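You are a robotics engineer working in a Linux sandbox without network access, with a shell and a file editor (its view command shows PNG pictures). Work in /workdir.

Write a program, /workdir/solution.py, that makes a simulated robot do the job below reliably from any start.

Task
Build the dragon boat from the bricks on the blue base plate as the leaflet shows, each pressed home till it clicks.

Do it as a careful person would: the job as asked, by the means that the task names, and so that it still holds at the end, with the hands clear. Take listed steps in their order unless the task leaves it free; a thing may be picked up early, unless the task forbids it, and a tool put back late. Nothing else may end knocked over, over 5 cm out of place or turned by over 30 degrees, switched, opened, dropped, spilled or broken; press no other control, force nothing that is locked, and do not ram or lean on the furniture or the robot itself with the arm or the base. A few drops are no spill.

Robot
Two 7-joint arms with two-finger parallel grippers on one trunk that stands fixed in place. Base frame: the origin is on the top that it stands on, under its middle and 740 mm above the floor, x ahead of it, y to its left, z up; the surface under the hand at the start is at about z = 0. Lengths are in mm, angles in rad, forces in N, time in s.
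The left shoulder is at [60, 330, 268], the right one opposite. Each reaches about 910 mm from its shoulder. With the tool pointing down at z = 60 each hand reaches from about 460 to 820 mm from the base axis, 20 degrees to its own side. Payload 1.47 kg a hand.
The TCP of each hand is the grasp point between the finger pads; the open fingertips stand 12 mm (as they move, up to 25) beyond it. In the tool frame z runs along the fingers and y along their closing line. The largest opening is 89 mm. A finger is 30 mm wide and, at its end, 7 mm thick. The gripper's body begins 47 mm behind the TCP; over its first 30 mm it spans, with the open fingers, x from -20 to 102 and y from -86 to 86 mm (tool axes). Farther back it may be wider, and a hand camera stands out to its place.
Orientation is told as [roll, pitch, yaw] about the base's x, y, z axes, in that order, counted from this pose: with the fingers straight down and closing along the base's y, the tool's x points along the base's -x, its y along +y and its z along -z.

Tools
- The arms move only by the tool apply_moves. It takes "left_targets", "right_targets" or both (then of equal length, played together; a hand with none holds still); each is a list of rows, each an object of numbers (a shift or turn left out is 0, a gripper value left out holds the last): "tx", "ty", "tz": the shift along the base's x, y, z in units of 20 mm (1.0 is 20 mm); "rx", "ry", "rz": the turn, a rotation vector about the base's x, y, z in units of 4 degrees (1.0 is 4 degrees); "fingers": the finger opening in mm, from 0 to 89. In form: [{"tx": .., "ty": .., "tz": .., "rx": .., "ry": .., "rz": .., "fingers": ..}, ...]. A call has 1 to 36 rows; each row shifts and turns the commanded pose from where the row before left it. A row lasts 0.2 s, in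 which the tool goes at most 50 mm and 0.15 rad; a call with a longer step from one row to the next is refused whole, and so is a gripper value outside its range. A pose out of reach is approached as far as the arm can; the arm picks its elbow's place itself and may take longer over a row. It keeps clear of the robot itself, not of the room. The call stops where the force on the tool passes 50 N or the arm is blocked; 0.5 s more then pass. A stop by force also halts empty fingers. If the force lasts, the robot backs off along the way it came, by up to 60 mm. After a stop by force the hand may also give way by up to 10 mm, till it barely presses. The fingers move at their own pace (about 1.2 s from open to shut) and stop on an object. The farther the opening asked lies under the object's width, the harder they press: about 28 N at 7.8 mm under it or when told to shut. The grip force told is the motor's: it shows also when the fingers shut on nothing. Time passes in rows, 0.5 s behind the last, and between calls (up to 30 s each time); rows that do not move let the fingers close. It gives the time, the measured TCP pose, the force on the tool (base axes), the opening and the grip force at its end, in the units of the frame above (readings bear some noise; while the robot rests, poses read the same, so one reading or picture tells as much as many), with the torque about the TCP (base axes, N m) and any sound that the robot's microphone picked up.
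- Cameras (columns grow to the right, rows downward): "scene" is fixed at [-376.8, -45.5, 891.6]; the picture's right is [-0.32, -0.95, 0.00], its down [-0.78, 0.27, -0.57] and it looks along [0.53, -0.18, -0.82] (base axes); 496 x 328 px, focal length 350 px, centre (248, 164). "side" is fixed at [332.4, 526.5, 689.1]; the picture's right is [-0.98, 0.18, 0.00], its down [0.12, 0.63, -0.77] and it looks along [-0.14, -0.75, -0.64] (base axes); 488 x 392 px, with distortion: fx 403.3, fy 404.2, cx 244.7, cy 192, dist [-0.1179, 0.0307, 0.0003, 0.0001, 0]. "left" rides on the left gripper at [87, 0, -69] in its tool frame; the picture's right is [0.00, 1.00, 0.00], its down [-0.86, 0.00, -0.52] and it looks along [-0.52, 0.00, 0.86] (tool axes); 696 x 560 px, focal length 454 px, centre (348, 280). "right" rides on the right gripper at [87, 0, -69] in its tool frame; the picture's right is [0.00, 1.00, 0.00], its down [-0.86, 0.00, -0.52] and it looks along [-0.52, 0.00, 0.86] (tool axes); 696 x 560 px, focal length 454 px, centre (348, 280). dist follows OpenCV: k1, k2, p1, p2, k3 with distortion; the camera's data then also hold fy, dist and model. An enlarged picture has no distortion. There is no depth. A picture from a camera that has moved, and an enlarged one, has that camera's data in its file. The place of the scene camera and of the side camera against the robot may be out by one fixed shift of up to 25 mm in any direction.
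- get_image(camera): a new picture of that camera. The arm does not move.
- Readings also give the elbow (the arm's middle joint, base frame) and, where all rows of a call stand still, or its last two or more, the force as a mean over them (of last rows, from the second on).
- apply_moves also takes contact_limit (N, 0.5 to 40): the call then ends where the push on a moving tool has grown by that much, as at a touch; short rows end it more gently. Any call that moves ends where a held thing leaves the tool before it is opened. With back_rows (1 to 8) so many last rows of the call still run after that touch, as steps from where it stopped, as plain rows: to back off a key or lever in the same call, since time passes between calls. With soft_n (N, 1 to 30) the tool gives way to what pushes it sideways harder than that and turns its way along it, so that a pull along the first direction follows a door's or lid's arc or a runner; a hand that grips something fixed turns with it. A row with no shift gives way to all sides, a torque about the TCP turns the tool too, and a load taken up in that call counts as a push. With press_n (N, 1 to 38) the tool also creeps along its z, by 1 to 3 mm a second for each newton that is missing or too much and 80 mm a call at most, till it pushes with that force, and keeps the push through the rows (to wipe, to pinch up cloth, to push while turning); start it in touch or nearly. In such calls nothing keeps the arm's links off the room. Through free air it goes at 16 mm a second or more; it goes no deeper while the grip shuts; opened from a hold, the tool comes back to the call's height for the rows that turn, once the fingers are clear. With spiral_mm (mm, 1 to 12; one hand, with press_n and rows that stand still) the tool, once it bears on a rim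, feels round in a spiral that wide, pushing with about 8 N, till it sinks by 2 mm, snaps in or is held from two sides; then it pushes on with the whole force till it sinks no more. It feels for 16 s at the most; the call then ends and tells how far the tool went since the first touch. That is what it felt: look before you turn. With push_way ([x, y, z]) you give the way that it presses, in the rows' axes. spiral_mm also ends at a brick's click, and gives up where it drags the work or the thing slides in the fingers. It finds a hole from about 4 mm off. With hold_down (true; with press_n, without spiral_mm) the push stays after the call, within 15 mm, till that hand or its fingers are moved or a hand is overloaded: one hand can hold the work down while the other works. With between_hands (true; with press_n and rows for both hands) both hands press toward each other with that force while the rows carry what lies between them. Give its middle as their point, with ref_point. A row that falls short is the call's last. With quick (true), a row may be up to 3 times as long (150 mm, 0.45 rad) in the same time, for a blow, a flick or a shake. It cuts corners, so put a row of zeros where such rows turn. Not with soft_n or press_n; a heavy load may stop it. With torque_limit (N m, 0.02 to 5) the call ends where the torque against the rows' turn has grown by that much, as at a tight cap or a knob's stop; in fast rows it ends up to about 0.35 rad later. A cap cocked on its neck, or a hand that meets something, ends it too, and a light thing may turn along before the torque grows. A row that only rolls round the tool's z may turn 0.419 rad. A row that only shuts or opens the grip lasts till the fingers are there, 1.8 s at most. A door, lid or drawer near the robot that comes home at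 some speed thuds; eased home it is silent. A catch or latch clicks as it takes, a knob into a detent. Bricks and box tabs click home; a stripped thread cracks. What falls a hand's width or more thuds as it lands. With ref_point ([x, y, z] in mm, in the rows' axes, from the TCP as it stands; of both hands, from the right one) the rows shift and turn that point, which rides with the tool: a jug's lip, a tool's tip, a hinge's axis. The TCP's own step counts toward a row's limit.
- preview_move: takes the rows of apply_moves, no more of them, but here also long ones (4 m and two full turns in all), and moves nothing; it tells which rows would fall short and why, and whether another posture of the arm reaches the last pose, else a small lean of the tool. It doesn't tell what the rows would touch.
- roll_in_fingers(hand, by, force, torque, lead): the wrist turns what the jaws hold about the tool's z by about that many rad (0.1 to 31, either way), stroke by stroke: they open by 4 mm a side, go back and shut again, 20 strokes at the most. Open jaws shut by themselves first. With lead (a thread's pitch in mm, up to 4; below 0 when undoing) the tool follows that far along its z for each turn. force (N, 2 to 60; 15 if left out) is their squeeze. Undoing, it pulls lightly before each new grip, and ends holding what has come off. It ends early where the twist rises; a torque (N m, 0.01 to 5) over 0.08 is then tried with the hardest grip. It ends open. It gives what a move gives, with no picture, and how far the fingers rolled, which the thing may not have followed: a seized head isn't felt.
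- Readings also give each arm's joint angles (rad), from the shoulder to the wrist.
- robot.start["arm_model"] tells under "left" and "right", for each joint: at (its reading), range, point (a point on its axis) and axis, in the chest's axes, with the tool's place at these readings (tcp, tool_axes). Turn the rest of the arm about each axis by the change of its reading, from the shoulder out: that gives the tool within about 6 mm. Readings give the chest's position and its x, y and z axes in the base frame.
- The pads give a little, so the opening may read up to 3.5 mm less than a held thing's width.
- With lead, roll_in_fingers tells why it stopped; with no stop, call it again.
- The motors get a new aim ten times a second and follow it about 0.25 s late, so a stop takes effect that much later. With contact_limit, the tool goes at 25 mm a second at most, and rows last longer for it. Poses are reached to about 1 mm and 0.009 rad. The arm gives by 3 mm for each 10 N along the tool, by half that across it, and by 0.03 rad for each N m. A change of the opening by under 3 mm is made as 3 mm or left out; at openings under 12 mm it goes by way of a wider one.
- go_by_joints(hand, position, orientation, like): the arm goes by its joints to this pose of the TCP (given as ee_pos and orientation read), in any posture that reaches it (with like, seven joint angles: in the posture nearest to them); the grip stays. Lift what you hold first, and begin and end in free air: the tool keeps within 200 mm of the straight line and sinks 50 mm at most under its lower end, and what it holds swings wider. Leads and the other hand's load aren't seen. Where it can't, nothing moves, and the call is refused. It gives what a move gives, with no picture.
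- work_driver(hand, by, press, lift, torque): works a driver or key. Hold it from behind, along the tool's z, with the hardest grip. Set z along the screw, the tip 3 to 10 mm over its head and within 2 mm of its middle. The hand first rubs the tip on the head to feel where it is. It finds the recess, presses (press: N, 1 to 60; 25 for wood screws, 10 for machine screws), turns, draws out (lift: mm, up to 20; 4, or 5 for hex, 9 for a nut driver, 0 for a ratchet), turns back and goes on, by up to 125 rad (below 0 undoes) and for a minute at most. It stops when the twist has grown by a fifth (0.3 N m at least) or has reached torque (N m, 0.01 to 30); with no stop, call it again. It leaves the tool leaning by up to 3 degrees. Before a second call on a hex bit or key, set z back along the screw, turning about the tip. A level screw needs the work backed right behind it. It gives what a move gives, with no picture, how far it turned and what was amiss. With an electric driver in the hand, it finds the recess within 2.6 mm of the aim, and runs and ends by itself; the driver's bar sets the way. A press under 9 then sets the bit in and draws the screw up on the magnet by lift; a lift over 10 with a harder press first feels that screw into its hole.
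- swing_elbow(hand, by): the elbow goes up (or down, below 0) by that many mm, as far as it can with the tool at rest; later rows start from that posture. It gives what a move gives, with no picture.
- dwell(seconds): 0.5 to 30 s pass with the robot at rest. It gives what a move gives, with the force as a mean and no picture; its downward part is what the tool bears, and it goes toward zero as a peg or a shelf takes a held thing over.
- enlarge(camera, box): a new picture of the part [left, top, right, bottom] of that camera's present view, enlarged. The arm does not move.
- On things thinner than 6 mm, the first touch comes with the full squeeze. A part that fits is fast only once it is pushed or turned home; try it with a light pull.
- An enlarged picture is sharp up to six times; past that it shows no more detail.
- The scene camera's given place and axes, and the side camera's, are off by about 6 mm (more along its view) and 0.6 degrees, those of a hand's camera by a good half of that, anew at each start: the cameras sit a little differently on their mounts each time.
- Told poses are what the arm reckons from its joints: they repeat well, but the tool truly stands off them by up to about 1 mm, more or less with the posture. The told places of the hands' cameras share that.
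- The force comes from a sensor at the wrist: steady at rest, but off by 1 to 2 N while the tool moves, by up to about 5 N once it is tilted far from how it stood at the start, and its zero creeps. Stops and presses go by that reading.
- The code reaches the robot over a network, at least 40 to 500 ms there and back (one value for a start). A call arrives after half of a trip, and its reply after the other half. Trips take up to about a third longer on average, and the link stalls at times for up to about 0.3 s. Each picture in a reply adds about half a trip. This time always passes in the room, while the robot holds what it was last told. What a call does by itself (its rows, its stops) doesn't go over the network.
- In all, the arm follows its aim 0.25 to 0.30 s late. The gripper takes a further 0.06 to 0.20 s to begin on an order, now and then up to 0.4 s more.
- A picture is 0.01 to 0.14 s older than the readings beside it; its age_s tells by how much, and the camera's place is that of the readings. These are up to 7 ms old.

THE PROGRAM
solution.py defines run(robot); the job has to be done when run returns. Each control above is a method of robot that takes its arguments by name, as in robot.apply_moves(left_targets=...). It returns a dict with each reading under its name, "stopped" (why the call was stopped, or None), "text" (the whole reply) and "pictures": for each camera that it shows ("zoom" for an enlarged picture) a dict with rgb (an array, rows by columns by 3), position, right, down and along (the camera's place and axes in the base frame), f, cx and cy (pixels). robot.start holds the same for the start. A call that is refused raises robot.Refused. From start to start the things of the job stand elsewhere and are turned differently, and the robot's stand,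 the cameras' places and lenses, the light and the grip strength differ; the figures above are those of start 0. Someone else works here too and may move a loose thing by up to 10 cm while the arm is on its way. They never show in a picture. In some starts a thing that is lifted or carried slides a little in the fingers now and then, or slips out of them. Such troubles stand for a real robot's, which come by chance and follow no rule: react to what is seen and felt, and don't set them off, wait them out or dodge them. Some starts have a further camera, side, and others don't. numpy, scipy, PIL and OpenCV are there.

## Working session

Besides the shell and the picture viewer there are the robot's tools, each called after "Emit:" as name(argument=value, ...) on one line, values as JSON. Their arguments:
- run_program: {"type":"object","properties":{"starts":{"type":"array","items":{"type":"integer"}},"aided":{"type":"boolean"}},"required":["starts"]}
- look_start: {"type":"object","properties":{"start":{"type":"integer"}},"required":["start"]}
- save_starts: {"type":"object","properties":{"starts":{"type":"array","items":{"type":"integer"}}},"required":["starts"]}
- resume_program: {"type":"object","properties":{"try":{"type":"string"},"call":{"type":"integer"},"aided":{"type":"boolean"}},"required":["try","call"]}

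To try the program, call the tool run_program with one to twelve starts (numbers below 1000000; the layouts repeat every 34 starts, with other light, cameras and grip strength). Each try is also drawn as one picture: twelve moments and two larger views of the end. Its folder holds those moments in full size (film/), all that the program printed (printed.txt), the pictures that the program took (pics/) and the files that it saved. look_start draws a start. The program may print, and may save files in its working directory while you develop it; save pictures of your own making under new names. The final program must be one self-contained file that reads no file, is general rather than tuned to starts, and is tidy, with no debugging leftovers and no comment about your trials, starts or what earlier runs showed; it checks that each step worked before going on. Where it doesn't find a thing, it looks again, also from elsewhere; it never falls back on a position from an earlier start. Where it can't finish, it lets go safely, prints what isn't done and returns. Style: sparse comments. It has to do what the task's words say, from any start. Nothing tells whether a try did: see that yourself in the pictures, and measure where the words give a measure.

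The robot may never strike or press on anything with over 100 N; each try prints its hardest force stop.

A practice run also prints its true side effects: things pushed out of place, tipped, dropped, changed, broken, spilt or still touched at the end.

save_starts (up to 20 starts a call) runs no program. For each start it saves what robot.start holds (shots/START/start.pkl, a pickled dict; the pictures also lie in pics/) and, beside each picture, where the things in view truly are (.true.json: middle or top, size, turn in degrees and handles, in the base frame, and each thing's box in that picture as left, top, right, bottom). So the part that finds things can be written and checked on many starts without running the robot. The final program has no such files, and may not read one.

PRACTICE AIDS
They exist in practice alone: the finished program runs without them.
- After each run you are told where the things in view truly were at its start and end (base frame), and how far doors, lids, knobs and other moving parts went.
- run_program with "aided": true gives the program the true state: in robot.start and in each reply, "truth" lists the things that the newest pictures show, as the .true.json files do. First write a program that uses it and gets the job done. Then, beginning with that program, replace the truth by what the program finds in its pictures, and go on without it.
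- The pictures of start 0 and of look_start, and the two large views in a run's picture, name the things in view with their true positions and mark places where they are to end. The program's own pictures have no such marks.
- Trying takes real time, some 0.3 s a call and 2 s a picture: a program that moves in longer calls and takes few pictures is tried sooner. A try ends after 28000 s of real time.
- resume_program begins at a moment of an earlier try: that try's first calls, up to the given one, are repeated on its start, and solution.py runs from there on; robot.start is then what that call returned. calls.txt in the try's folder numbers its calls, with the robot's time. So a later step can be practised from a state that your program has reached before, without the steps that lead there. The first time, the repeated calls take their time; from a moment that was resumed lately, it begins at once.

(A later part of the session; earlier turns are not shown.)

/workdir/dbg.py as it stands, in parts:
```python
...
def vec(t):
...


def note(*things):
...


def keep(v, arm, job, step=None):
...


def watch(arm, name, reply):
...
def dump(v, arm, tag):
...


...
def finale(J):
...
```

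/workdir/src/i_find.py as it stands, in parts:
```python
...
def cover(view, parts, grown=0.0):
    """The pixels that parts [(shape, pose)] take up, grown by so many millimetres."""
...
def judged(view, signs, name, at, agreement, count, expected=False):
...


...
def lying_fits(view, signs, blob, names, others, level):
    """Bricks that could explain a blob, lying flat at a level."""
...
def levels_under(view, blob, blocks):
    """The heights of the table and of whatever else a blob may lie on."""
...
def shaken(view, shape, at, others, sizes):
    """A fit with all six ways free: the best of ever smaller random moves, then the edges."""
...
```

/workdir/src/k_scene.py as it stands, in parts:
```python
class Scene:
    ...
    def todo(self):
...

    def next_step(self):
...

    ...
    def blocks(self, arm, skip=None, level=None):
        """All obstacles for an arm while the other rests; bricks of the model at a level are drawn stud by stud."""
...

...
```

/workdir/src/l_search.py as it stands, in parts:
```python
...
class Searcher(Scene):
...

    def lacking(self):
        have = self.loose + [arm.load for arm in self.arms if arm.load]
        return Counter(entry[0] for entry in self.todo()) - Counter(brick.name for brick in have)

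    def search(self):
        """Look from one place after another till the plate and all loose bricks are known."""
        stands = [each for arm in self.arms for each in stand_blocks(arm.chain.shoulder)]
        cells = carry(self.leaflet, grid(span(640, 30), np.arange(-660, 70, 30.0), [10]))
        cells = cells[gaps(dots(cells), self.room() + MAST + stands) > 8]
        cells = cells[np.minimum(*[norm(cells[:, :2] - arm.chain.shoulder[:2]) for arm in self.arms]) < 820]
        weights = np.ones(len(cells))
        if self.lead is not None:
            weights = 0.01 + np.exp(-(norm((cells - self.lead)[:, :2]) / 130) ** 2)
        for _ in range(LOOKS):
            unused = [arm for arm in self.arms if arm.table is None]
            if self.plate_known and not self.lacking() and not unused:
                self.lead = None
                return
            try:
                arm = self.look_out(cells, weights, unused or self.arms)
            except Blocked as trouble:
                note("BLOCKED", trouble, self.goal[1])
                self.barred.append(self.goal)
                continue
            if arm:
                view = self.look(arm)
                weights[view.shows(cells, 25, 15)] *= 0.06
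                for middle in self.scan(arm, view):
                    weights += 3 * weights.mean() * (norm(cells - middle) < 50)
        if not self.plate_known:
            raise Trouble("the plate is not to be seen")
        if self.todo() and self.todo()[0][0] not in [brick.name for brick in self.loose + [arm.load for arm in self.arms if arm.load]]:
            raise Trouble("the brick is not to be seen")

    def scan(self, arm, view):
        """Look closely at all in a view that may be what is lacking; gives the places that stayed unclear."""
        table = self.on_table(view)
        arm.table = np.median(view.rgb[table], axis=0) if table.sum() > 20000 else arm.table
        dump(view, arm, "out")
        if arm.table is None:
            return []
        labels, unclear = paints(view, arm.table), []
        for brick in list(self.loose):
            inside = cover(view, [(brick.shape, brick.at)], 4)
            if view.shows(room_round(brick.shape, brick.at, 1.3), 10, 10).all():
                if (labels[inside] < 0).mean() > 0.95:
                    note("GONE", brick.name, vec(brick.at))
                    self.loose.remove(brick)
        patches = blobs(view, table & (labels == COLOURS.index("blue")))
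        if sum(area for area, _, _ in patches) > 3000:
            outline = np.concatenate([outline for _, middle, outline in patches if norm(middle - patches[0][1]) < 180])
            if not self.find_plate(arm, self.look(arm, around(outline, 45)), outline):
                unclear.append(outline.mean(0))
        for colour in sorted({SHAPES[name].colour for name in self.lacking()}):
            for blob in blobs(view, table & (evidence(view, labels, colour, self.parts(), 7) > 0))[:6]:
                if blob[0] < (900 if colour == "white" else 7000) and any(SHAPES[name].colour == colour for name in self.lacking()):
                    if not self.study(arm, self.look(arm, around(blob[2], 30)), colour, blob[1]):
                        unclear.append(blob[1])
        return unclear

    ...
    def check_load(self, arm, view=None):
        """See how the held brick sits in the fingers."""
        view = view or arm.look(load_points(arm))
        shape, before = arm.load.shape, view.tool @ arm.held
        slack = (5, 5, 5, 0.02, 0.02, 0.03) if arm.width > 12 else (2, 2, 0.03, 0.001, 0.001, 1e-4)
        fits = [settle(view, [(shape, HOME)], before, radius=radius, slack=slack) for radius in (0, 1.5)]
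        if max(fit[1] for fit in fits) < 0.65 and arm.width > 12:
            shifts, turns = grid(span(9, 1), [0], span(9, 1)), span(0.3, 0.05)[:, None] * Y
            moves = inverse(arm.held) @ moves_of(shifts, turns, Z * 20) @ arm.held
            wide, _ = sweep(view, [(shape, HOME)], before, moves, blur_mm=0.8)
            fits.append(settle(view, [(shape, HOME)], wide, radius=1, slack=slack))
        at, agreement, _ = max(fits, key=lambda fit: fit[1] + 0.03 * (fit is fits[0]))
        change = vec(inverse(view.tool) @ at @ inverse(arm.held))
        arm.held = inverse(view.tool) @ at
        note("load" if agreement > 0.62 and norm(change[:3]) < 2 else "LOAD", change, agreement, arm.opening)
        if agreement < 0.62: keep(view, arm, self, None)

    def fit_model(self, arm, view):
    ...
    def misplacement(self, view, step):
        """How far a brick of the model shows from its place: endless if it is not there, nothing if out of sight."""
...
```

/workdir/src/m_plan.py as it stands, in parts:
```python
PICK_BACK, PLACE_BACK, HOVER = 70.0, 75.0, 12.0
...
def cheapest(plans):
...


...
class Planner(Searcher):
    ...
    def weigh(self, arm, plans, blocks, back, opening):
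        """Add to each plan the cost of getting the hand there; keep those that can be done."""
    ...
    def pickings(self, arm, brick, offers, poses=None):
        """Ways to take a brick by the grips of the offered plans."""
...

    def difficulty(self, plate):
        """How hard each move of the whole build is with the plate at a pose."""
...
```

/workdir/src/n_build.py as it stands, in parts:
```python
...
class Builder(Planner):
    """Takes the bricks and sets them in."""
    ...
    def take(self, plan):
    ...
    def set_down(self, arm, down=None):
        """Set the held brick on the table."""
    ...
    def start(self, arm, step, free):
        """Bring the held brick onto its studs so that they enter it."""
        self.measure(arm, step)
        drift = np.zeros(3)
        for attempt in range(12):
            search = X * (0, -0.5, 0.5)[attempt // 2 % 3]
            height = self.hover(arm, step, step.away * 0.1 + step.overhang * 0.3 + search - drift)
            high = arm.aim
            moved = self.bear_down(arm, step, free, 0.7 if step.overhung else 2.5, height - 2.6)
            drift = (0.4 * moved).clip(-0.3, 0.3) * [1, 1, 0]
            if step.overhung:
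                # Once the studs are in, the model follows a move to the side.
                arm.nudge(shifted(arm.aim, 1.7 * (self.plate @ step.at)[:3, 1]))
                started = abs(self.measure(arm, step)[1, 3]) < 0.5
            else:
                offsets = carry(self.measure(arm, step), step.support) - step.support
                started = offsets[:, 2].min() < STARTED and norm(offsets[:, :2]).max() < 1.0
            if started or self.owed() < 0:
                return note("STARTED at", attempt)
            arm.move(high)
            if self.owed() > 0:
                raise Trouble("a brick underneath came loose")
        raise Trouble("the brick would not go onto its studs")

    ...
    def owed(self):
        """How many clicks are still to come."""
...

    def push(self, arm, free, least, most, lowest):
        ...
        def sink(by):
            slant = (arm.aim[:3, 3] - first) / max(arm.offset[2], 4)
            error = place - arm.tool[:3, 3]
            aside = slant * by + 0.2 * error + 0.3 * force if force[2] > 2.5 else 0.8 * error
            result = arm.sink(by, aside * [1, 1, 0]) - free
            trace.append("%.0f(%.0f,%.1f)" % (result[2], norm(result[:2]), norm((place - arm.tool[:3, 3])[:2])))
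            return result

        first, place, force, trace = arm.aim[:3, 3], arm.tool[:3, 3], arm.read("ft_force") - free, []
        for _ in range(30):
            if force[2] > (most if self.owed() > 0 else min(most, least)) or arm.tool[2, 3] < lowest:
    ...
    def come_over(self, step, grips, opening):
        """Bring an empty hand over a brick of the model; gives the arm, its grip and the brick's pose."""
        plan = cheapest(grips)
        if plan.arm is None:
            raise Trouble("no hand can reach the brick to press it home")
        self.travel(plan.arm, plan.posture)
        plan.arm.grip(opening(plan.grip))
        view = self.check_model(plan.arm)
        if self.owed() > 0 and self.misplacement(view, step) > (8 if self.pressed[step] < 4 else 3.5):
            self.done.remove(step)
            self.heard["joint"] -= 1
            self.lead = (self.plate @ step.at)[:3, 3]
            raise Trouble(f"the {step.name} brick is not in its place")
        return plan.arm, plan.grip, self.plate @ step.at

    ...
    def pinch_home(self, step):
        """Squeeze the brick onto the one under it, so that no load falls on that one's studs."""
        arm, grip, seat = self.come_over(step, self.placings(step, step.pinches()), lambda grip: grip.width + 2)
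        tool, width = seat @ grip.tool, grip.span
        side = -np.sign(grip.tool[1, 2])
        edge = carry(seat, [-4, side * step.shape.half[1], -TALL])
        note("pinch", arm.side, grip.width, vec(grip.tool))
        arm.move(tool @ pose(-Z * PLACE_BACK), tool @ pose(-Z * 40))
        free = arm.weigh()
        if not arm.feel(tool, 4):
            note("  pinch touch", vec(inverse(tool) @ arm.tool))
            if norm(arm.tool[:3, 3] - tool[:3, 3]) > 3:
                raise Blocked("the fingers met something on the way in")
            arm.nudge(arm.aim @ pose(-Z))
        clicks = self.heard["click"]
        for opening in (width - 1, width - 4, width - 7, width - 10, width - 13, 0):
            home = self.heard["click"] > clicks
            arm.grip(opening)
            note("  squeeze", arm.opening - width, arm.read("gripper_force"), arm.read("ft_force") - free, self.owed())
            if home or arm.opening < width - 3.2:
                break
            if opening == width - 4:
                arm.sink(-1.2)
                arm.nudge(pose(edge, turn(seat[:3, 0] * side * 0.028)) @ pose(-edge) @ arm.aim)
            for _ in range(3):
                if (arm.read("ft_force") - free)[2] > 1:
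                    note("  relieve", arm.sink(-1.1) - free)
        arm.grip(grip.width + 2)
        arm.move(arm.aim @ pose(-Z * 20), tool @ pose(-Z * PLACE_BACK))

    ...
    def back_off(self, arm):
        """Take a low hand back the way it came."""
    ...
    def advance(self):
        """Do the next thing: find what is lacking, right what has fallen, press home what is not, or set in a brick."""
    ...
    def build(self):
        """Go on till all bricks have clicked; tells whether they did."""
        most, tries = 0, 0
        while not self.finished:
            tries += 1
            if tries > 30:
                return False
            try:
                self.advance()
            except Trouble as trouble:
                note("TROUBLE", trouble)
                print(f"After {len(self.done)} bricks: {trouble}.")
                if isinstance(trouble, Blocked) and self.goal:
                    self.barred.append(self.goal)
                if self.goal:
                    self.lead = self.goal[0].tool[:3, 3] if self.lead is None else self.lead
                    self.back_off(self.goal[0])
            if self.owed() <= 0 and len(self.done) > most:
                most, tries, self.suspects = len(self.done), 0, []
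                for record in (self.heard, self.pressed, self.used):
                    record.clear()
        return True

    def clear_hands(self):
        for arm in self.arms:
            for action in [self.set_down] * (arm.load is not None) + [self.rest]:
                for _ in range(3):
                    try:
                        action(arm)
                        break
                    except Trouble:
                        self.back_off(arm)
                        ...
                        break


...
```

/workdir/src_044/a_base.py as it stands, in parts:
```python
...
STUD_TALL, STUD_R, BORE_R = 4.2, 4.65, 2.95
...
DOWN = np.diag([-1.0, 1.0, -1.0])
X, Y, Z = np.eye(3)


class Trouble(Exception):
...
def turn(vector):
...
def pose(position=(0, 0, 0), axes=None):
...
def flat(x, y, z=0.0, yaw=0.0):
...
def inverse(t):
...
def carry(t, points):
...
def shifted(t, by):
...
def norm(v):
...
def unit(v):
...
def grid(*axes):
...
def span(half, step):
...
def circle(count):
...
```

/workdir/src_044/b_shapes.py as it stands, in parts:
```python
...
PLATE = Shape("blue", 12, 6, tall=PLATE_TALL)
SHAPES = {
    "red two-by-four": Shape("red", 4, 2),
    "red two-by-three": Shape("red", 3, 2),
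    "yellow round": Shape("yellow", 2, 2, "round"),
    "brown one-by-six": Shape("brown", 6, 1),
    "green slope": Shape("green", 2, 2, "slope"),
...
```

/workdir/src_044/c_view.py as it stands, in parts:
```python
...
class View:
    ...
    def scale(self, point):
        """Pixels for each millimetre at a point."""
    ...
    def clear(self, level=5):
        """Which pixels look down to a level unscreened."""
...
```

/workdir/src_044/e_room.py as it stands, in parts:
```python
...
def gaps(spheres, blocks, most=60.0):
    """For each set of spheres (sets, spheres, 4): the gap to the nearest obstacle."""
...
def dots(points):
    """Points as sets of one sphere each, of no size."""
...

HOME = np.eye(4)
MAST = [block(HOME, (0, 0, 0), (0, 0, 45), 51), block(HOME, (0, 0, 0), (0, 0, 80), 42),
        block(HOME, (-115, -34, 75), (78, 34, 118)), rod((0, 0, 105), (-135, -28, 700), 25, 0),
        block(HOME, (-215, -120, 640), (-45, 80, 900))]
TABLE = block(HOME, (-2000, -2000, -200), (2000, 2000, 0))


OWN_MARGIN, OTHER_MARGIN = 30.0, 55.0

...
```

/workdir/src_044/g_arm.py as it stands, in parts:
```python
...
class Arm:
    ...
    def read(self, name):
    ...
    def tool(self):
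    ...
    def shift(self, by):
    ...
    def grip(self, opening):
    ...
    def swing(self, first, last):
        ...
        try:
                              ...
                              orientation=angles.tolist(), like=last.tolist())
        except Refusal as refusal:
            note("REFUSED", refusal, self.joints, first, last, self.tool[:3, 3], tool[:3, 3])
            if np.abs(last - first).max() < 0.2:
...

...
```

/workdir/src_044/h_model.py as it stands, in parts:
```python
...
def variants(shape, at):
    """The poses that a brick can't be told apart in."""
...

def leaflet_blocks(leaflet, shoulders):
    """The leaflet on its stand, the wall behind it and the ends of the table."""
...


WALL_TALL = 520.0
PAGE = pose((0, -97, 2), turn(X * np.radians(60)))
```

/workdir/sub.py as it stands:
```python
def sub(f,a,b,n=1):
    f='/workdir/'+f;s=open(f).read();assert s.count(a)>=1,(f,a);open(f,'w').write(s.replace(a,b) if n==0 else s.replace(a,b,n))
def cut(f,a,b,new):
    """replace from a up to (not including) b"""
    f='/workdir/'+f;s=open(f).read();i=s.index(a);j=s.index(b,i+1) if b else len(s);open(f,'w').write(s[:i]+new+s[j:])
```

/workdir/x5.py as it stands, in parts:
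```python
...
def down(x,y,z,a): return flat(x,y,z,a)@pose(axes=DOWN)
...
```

```bash
cd /workdir && cp -r src src_046 && cat > ed50.py <<'EOF'
from sub import *
N, L, G, H, E, A = (f"src/{n}.py" for n in ("n_build", "l_search", "g_arm", "h_model", "e_room", "a_base"))
sub(N, '''        if self.owed() > 0 and self.misplacement(view, step) > (8 if self.pressed[step] < 4 else 3.5):
''', '''        allowed = 3.5 if self.pressed[step] > 3 and len(step.shape.cells) > 1 else 8
        if self.owed() > 0 and self.misplacement(view, step) > allowed:
''')
sub(N, '''                return note("STARTED at", attempt)
''', '''                note("STARTED at", attempt)
                return
''')
sub(N, '''            result = arm.sink(by, aside * [1, 1, 0]) - free
            trace.append("%.0f(%.0f,%.1f)" % (result[2], norm(result[:2]), norm((place - arm.tool[:3, 3])[:2])))
            return result

        first, place, force, trace = arm.aim[:3, 3], arm.tool[:3, 3], arm.read("ft_force") - free, []
''', '''            trace.append("%.0f(%.0f,%.1f)" % (force[2], norm(force[:2]), norm(error[:2])))  # dbg
            return arm.sink(by, aside * [1, 1, 0]) - free

        first, place, force = arm.aim[:3, 3], arm.tool[:3, 3], arm.read("ft_force") - free
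        trace = []  # dbg
''')
sub(N, '''                    note("  relieve", arm.sink(-1.1) - free)
''', '''                    arm.sink(-1.1)
''')
sub(N, '''        """Go on till all bricks have clicked; tells whether they did."""
        most, tries = 0, 0
        while not self.finished:
            tries += 1
            if tries > 30:
                return False
            try:
                self.advance()
            except Trouble as trouble:
''', '''        """Go on till all bricks have clicked, or till many tries in a row have brought no progress."""
        most, tries = 0, 0
        while not self.finished and tries < 30:
            tries += 1
            try:
                self.advance()
            except (Trouble, ValueError, IndexError, cv2.error) as trouble:
''')
sub(N, '''                    record.clear()
        return True
''', '''                    record.clear()
''')
cut(N, '''    def clear_hands(self):''', None, '''    def insist(self, arm, action):
        for _ in range(3):
            try:
                return action(arm)
            except Trouble:
                self.back_off(arm)

    def clear_hands(self):
        for arm in self.arms:
            self.insist(arm, lambda arm: arm.load and self.set_down(arm))
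            self.insist(arm, self.rest)


def run(robot):
    builder = Builder(robot)
    builder.build()
    builder.clear_hands()
    missing, unheard = [name for name, *_ in builder.todo()], builder.unheard + max(0, builder.owed())
    if missing or unheard:
        print(f"Not finished. Not set in: {', '.join(missing) or 'none'}. Set in but not heard to click: {unheard}.")
    else:
        print("The dragon boat is built: all bricks have clicked home.")
    finale(builder)
''')
sub(G, '''        except Refusal as refusal:
            note("REFUSED", refusal, self.joints''', '''        except Refusal:
            note("REFUSED", self.joints''')
sub(L, '''            except Blocked as trouble:
                note("BLOCKED", trouble, self.goal[1])''', '''            except Blocked:
                note("BLOCKED", self.goal[1])''')
sub(L, '''        change = vec(inverse(view.tool) @ at @ inverse(arm.held))
''', '''        change = vec(inverse(view.tool) @ at @ inverse(arm.held))  # dbg
''')
sub(L, '''        if agreement < 0.62: keep(view, arm, self, None)
''', '''        if agreement < 0.62: keep(view, arm, self, None)  # dbg
''')
sub(H, '''

WALL_TALL = 520.0
PAGE = pose((0, -97, 2), turn(X * np.radians(60)))
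''', '')
sub(H, '''def leaflet_blocks(''', '''WALL_TALL = 520.0
PAGE = pose((0, -97, 2), turn(X * np.radians(60)))


def leaflet_blocks(''')
sub(E, '''HOME = np.eye(4)
''', '')
sub(A, '''X, Y, Z = np.eye(3)
''', '''X, Y, Z = np.eye(3)
HOME = np.eye(4)
''')
sub(E, '''(2000, 2000, 0))


OWN_MARGIN''', '''(2000, 2000, 0))
OWN_MARGIN''')
EOF
python ed50.py
cat > strip.py <<'EOF'
"""src -> final.py"""
import glob, re, ast
parts = []
for f in sorted(glob.glob("src/*.py")):
    lines = [l for l in open(f).read().strip("\n").split("\n")
             if not l.endswith("# dbg") and not re.match(r"\s+(note|keep|dump|watch|finale)\(", l)]
    parts.append("\n".join(lines))
text = "\n\n\n".join(parts) + "\n"
ast.parse(text)
open("final.py", "w").write(text)
for w in ("note(", "keep(", "dump(", "watch(", "vec(", "trace", "finale", "truth", "open("):
    if w in text: print("LEFT", w)
print(len(text.split("\n")), "lines")
for i, l in enumerate(text.split("\n"), 1):
    if len(l) > 120: print(i, len(l), l)
EOF
python strip.py
```

```text
LEFT vec(
2375 lines
752 121         swing, lift, bend, pitch = grid(span(2.8, 0.35), [-0.7, -0.3, 0.1, 0.45], [1.0, 1.35, 1.7], [0.15, 0.55, 0.95]).T
929 122         studs = np.concatenate([carry(back, PLATE.studs)] + [carry(back @ step.at, step.shape.studs) for step in earlier])
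943 128         levers = [(self.bearing - carry(back @ step.at, step.bearing)) * [1, 1, 0] for step in self.on if len(step.support) < 3]
1298 128     """The lines along which a lying brick can be gripped: line, width, points for the pads to bear on, and how many will do."""
1300 129         lines = [turn(Z * roll) @ unit(np.cross(down, Z)) for roll in (0, -0.4, 0.4)] if norm(down[:2]) > 0.15 else circle(8)[:4]
1368 123     """Ways to draw a brick into the open with shut fingers, hooked behind it or resting on it; for each grip the shift."""
1371 121     room = np.array([gaps(dots(brick.middle + way * np.arange(15, 90, 10)[:, None]), blocks, 35).mean() for way in ways])
1378 123         places = np.r_[[top - 3 * Z], random.uniform(outline.min(0) - [20, 20, 0], outline.max(0) + [20, 20, 0], (300, 3))]
1379 130         path = np.concatenate([np.c_[carry(grip.tool, hand[:, :3]) + ways[k] * length, hand[:, 3]] for length in range(0, 49, 8)])
1581 135         if self.todo() and self.todo()[0][0] not in [brick.name for brick in self.loose + [arm.load for arm in self.arms if arm.load]]:
1603 132                 if blob[0] < (900 if colour == "white" else 7000) and any(SHAPES[name].colour == colour for name in self.lacking()):
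1642 132         fits = [brick for level in levels_under(view, blob, ground) for brick in lying_fits(view, signs, blob, names, others, level)
1648 135         fits += [judged(view, signs, brick.name, *shaken(view, brick.shape, brick.at, others, (2, 1.2, 0.6, 0.3))) for brick in raised]
1710 122             blue = np.array([signs[cover(view, [(PLATE, rival)])].sum() for rival in rivals]) / view.scale(at[:3, 3]) ** 2
1733 125         return 0 if count < 40 else norm(carry(at, step.bearing) - carry(seat, step.bearing)) if agreement > 0.55 else np.inf
1785 123             found += self.weigh(arm, plans, self.blocks(arm, level=step.at[2, 3]), PLACE_BACK, lambda grip: grip.width + 2)
1809 124         """Head the boat the way that is easier to build; a plate that lies too near a column is to be slid off a little."""
1811 127             options = [(self.difficulty(move @ plate), plate, move) for move in moves for plate in variants(PLATE, self.plate)]
1844 134         poses = [flat(*spot[:2], HOVER, yaw) @ level for spot in spots[np.argsort(awkward)[:10]] for yaw in np.arange(12) * np.pi / 6]
1848 121         """The best way to move one of the bricks to where it can be taken to its place: a picking and a setting down."""
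1858 127                 again = cheapest(self.pickings(placer, take.brick, offers, variants(step.shape, shifted(down.at, -Z * HOVER))))
1999 138         if brick.name == step.name and norm(misses[:, :2]).max() < 5 and np.abs(misses[:, 2]).max() < 12 and not self.pressed[step.entry]:
2283 124             suspects = [step for step in self.suspects if step in bare] + sorted(bare, key=lambda step: len(step.firm) or 3)
```

```bash
cd /workdir && cat > ed51.py <<'EOF'
from sub import *
N, L, G, H, J, M = (f"src/{n}.py" for n in ("n_build", "l_search", "g_arm", "h_model", "j_turn", "m_plan"))
sub(G, '''        swing, lift, bend, pitch = grid(span(2.8, 0.35), [-0.7, -0.3, 0.1, 0.45], [1.0, 1.35, 1.7], [0.15, 0.55, 0.95]).T
''', '''        choices = span(2.8, 0.35), [-0.7, -0.3, 0.1, 0.45], [1.0, 1.35, 1.7], [0.15, 0.55, 0.95]
        swing, lift, bend, pitch = grid(*choices).T
''')
sub(H, '''        studs = np.concatenate([carry(back, PLATE.studs)] + [carry(back @ step.at, step.shape.studs) for step in earlier])
        studs -= Z * STUD_TALL
''', '''        studs = [carry(back, PLATE.studs)] + [carry(back @ step.at, step.shape.studs) for step in earlier]
        studs = np.concatenate(studs) - Z * STUD_TALL
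''')
sub(H, '''        levers = [(self.bearing - carry(back @ step.at, step.bearing)) * [1, 1, 0] for step in self.on if len(step.support) < 3]
''', '''        levers = [(self.bearing - carry(back @ step.at, step.bearing)) * [1, 1, 0]
                  for step in self.on if len(step.support) < 3]
''')
sub(J, '''"""The lines along which a lying brick can be gripped: line, width, points for the pads to bear on, and how many will do."""''',
 '''"""Ways to close on a lying brick: line, width, points for the pads to bear on, and how many of them will do."""''')
sub(J, '''        lines = [turn(Z * roll) @ unit(np.cross(down, Z)) for roll in (0, -0.4, 0.4)] if norm(down[:2]) > 0.15 else circle(8)[:4]
''', '''        lines = [turn(Z * roll) @ unit(np.cross(down, Z)) for roll in (0, -0.4, 0.4)]
        lines = lines if norm(down[:2]) > 0.15 else circle(8)[:4]
''')
sub(J, '''"""Ways to draw a brick into the open with shut fingers, hooked behind it or resting on it; for each grip the shift."""''',
 '''"""Ways to draw a brick into the open with shut fingers, hooked behind it or resting on it: grip and shift."""''')
sub(J, '''    room = np.array([gaps(dots(brick.middle + way * np.arange(15, 90, 10)[:, None]), blocks, 35).mean() for way in ways])
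''', '''    lengths = np.arange(15, 90, 10)[:, None]
    room = np.array([gaps(dots(brick.middle + way * lengths), blocks, 35).mean() for way in ways])
    low, high = outline.min(0) - [20, 20, 0], outline.max(0) + [20, 20, 0]
''')
sub(J, '''random.uniform(outline.min(0) - [20, 20, 0], outline.max(0) + [20, 20, 0], (300, 3))]''', '''random.uniform(low, high, (300, 3))]''')
sub(J, '''        path = np.concatenate([np.c_[carry(grip.tool, hand[:, :3]) + ways[k] * length, hand[:, 3]] for length in range(0, 49, 8)])
''', '''        path = np.concatenate([np.c_[carry(grip.tool, hand[:, :3]) + ways[k] * length, hand[:, 3]]
                               for length in range(0, 49, 8)])
''')
sub(L, '''    def lacking(self):
        have = self.loose + [arm.load for arm in self.arms if arm.load]
        return Counter(entry[0] for entry in self.todo()) - Counter(brick.name for brick in have)
''', '''    def at_hand(self):
        return Counter(brick.name for brick in self.loose + [arm.load for arm in self.arms if arm.load])

    def lacking(self):
        return Counter(name for name, *_ in self.todo()) - self.at_hand()

    def colours_lacking(self):
        return sorted({SHAPES[name].colour for name in self.lacking()})
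''')
sub(L, '''        if self.todo() and self.todo()[0][0] not in [brick.name for brick in self.loose + [arm.load for arm in self.arms if arm.load]]:
''', '''        if self.todo() and self.next_step().name not in self.at_hand():
''')
sub(L, '''        for colour in sorted({SHAPES[name].colour for name in self.lacking()}):
''', '''        for colour in self.colours_lacking():
''')
sub(L, ''' and any(SHAPES[name].colour == colour for name in self.lacking()):''', ''' and colour in self.colours_lacking():''')
sub(L, '''        fits = [brick for level in levels_under(view, blob, ground) for brick in lying_fits(view, signs, blob, names, others, level)
''', '''        fits = [brick for level in levels_under(view, blob, ground)
                for brick in lying_fits(view, signs, blob, names, others, level)
''')
sub(L, '''        fits += [judged(view, signs, brick.name, *shaken(view, brick.shape, brick.at, others, (2, 1.2, 0.6, 0.3))) for brick in raised]
''', '''        fits += [judged(view, signs, brick.name, *shaken(view, brick.shape, brick.at, others, (2, 1.2, 0.6, 0.3)))
                 for brick in raised]
''')
sub(L, '''            blue = np.array([signs[cover(view, [(PLATE, rival)])].sum() for rival in rivals]) / view.scale(at[:3, 3]) ** 2
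''', '''            blue = np.array([signs[cover(view, [(PLATE, rival)])].sum() for rival in rivals])
            blue /= view.scale(at[:3, 3]) ** 2
''')
sub(L, '''        return 0 if count < 40 else norm(carry(at, step.bearing) - carry(seat, step.bearing)) if agreement > 0.55 else np.inf
''', '''        if count < 40:
            return 0
        return norm(carry(at, step.bearing) - carry(seat, step.bearing)) if agreement > 0.55 else np.inf
''')
sub(M, '''            found += self.weigh(arm, plans, self.blocks(arm, level=step.at[2, 3]), PLACE_BACK, lambda grip: grip.width + 2)
''', '''            blocks = self.blocks(arm, level=step.at[2, 3])
            found += self.weigh(arm, plans, blocks, PLACE_BACK, lambda grip: grip.width + 2)
''')
sub(M, '''"""Head the boat the way that is easier to build; a plate that lies too near a column is to be slid off a little."""''',
'''"""Head the boat the way that is easier to build; a plate too near a column is to be slid off a little."""''')
sub(M, '''            options = [(self.difficulty(move @ plate), plate, move) for move in moves for plate in variants(PLATE, self.plate)]
''', '''            options = [(self.difficulty(move @ plate), plate, move)
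                       for move in moves for plate in variants(PLATE, self.plate)]
''')
sub(M, '''        poses = [flat(*spot[:2], HOVER, yaw) @ level for spot in spots[np.argsort(awkward)[:10]] for yaw in np.arange(12) * np.pi / 6]
''', '''        poses = [flat(*spot[:2], HOVER, yaw) @ level
                 for spot in spots[np.argsort(awkward)[:10]] for yaw in np.arange(12) * np.pi / 6]
''')
sub(M, '''"""The best way to move one of the bricks to where it can be taken to its place: a picking and a setting down."""''',
'''"""The best way to move a brick to where it can be taken to its place: a picking and a setting down."""''')
sub(M, '''                again = cheapest(self.pickings(placer, take.brick, offers, variants(step.shape, shifted(down.at, -Z * HOVER))))
''', '''                poses = variants(step.shape, shifted(down.at, -Z * HOVER))
                again = cheapest(self.pickings(placer, take.brick, offers, poses))
''')
sub(N, '''        if brick.name == step.name and norm(misses[:, :2]).max() < 5 and np.abs(misses[:, 2]).max() < 12 and not self.pressed[step.entry]:
''', '''        caught = brick.name == step.name and norm(misses[:, :2]).max() < 5 and np.abs(misses[:, 2]).max() < 12
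        if caught and not self.pressed[step.entry]:
''')
sub(N, '''            suspects = [step for step in self.suspects if step in bare] + sorted(bare, key=lambda step: len(step.firm) or 3)
''', '''            suspects = [step for step in self.suspects if step in bare]
            suspects += sorted(bare, key=lambda step: len(step.firm) or 3)
''')
EOF
python ed51.py && python strip.py && grep -n "vec(" final.py | grep -v rotvec; grep -n "#" final.py; cat > unused.py <<'EOF'
import ast, re, builtins, symtable
src = open("final.py").read()
tree = ast.parse(src)
names = [n.id for n in ast.walk(tree) if isinstance(n, ast.Name) and isinstance(n.ctx, ast.Load)] + [n.attr for n in ast.walk(tree) if isinstance(n, ast.Attribute) and isinstance(n.ctx, ast.Load)]
for n in ast.walk(tree):
    if isinstance(n, (ast.FunctionDef, ast.ClassDef)) and n.name not in names and not n.name.startswith("__"): print("unused def", n.name)
    if isinstance(n, ast.Attribute) and isinstance(n.ctx, ast.Store) and n.attr not in names: print("unused attr", n.attr, n.lineno)
    if isinstance(n, ast.FunctionDef):
        loads = {m.id for m in ast.walk(n) if isinstance(m, ast.Name) and isinstance(m.ctx, ast.Load)}
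        for m in ast.walk(n):
            if isinstance(m, ast.Name) and isinstance(m.ctx, ast.Store) and m.id not in loads and m.id != "_": print("unused var", n.name, m.id, m.lineno)
        for a in n.args.args:
            if a.arg not in loads and a.arg != "self": print("unused arg", n.name, a.arg)
for n in tree.body:
    if isinstance(n, ast.Assign):
        for m in ast.walk(n):
            if isinstance(m, ast.Name) and isinstance(m.ctx, ast.Store) and m.id not in names: print("unused const", m.id)
top = symtable.symtable(src, "f", "exec")
known = {s.get_name() for s in top.get_symbols() if s.is_assigned() or s.is_imported() or s.is_namespace()} | set(dir(builtins))
def walk(t):
    for s in t.get_symbols():
        if s.is_global() and s.get_name() not in known: print("undefined", t.get_name(), s.get_name())
    for c in t.get_children(): walk(c)
walk(top)
EOF
python unused.py
```

```text
LEFT vec(
2397 lines
868:# The leaflet's bricks in order: name, column and row of the middle, level, quarter turns.
940:        # The studs under which there is no gap all the way down to the plate.
943:        # Pressing a brick down would lever off one under it that reaches far out past its own studs.
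1032:# How dark the leaflet's page is, in squares of 20 mm.
2131:                # Once the studs are in, the model follows a move to the side.
unused def run
unused var check_load agreement 1711
```

```bash
cd /workdir && cat > ed52.py <<'EOF'
from sub import *
L = "src/l_search.py"
sub(L, '''        at, agreement, _ = max(fits, key=lambda fit: fit[1] + 0.03 * (fit is fits[0]))
''', '''        at = max(fits, key=lambda fit: fit[1] + 0.03 * (fit is fits[0]))[0]
        agreement = next(fit[1] for fit in fits if fit[0] is at)  # dbg
''')
EOF
python ed52.py && python strip.py && python unused.py && cp final.py solution.py && python -c "import solution" && sed -n '/^class Builder/,$p' final.py | tail -150 | head -150 > /dev/null; grep -n "^$" final.py | awk -F: 'NR>1{ if ($1==p+1) c++; else c=1; if (c>2) print "3 blanks at", $1 } {p=$1}'
```

```text
LEFT vec(
2397 lines
unused def run
```

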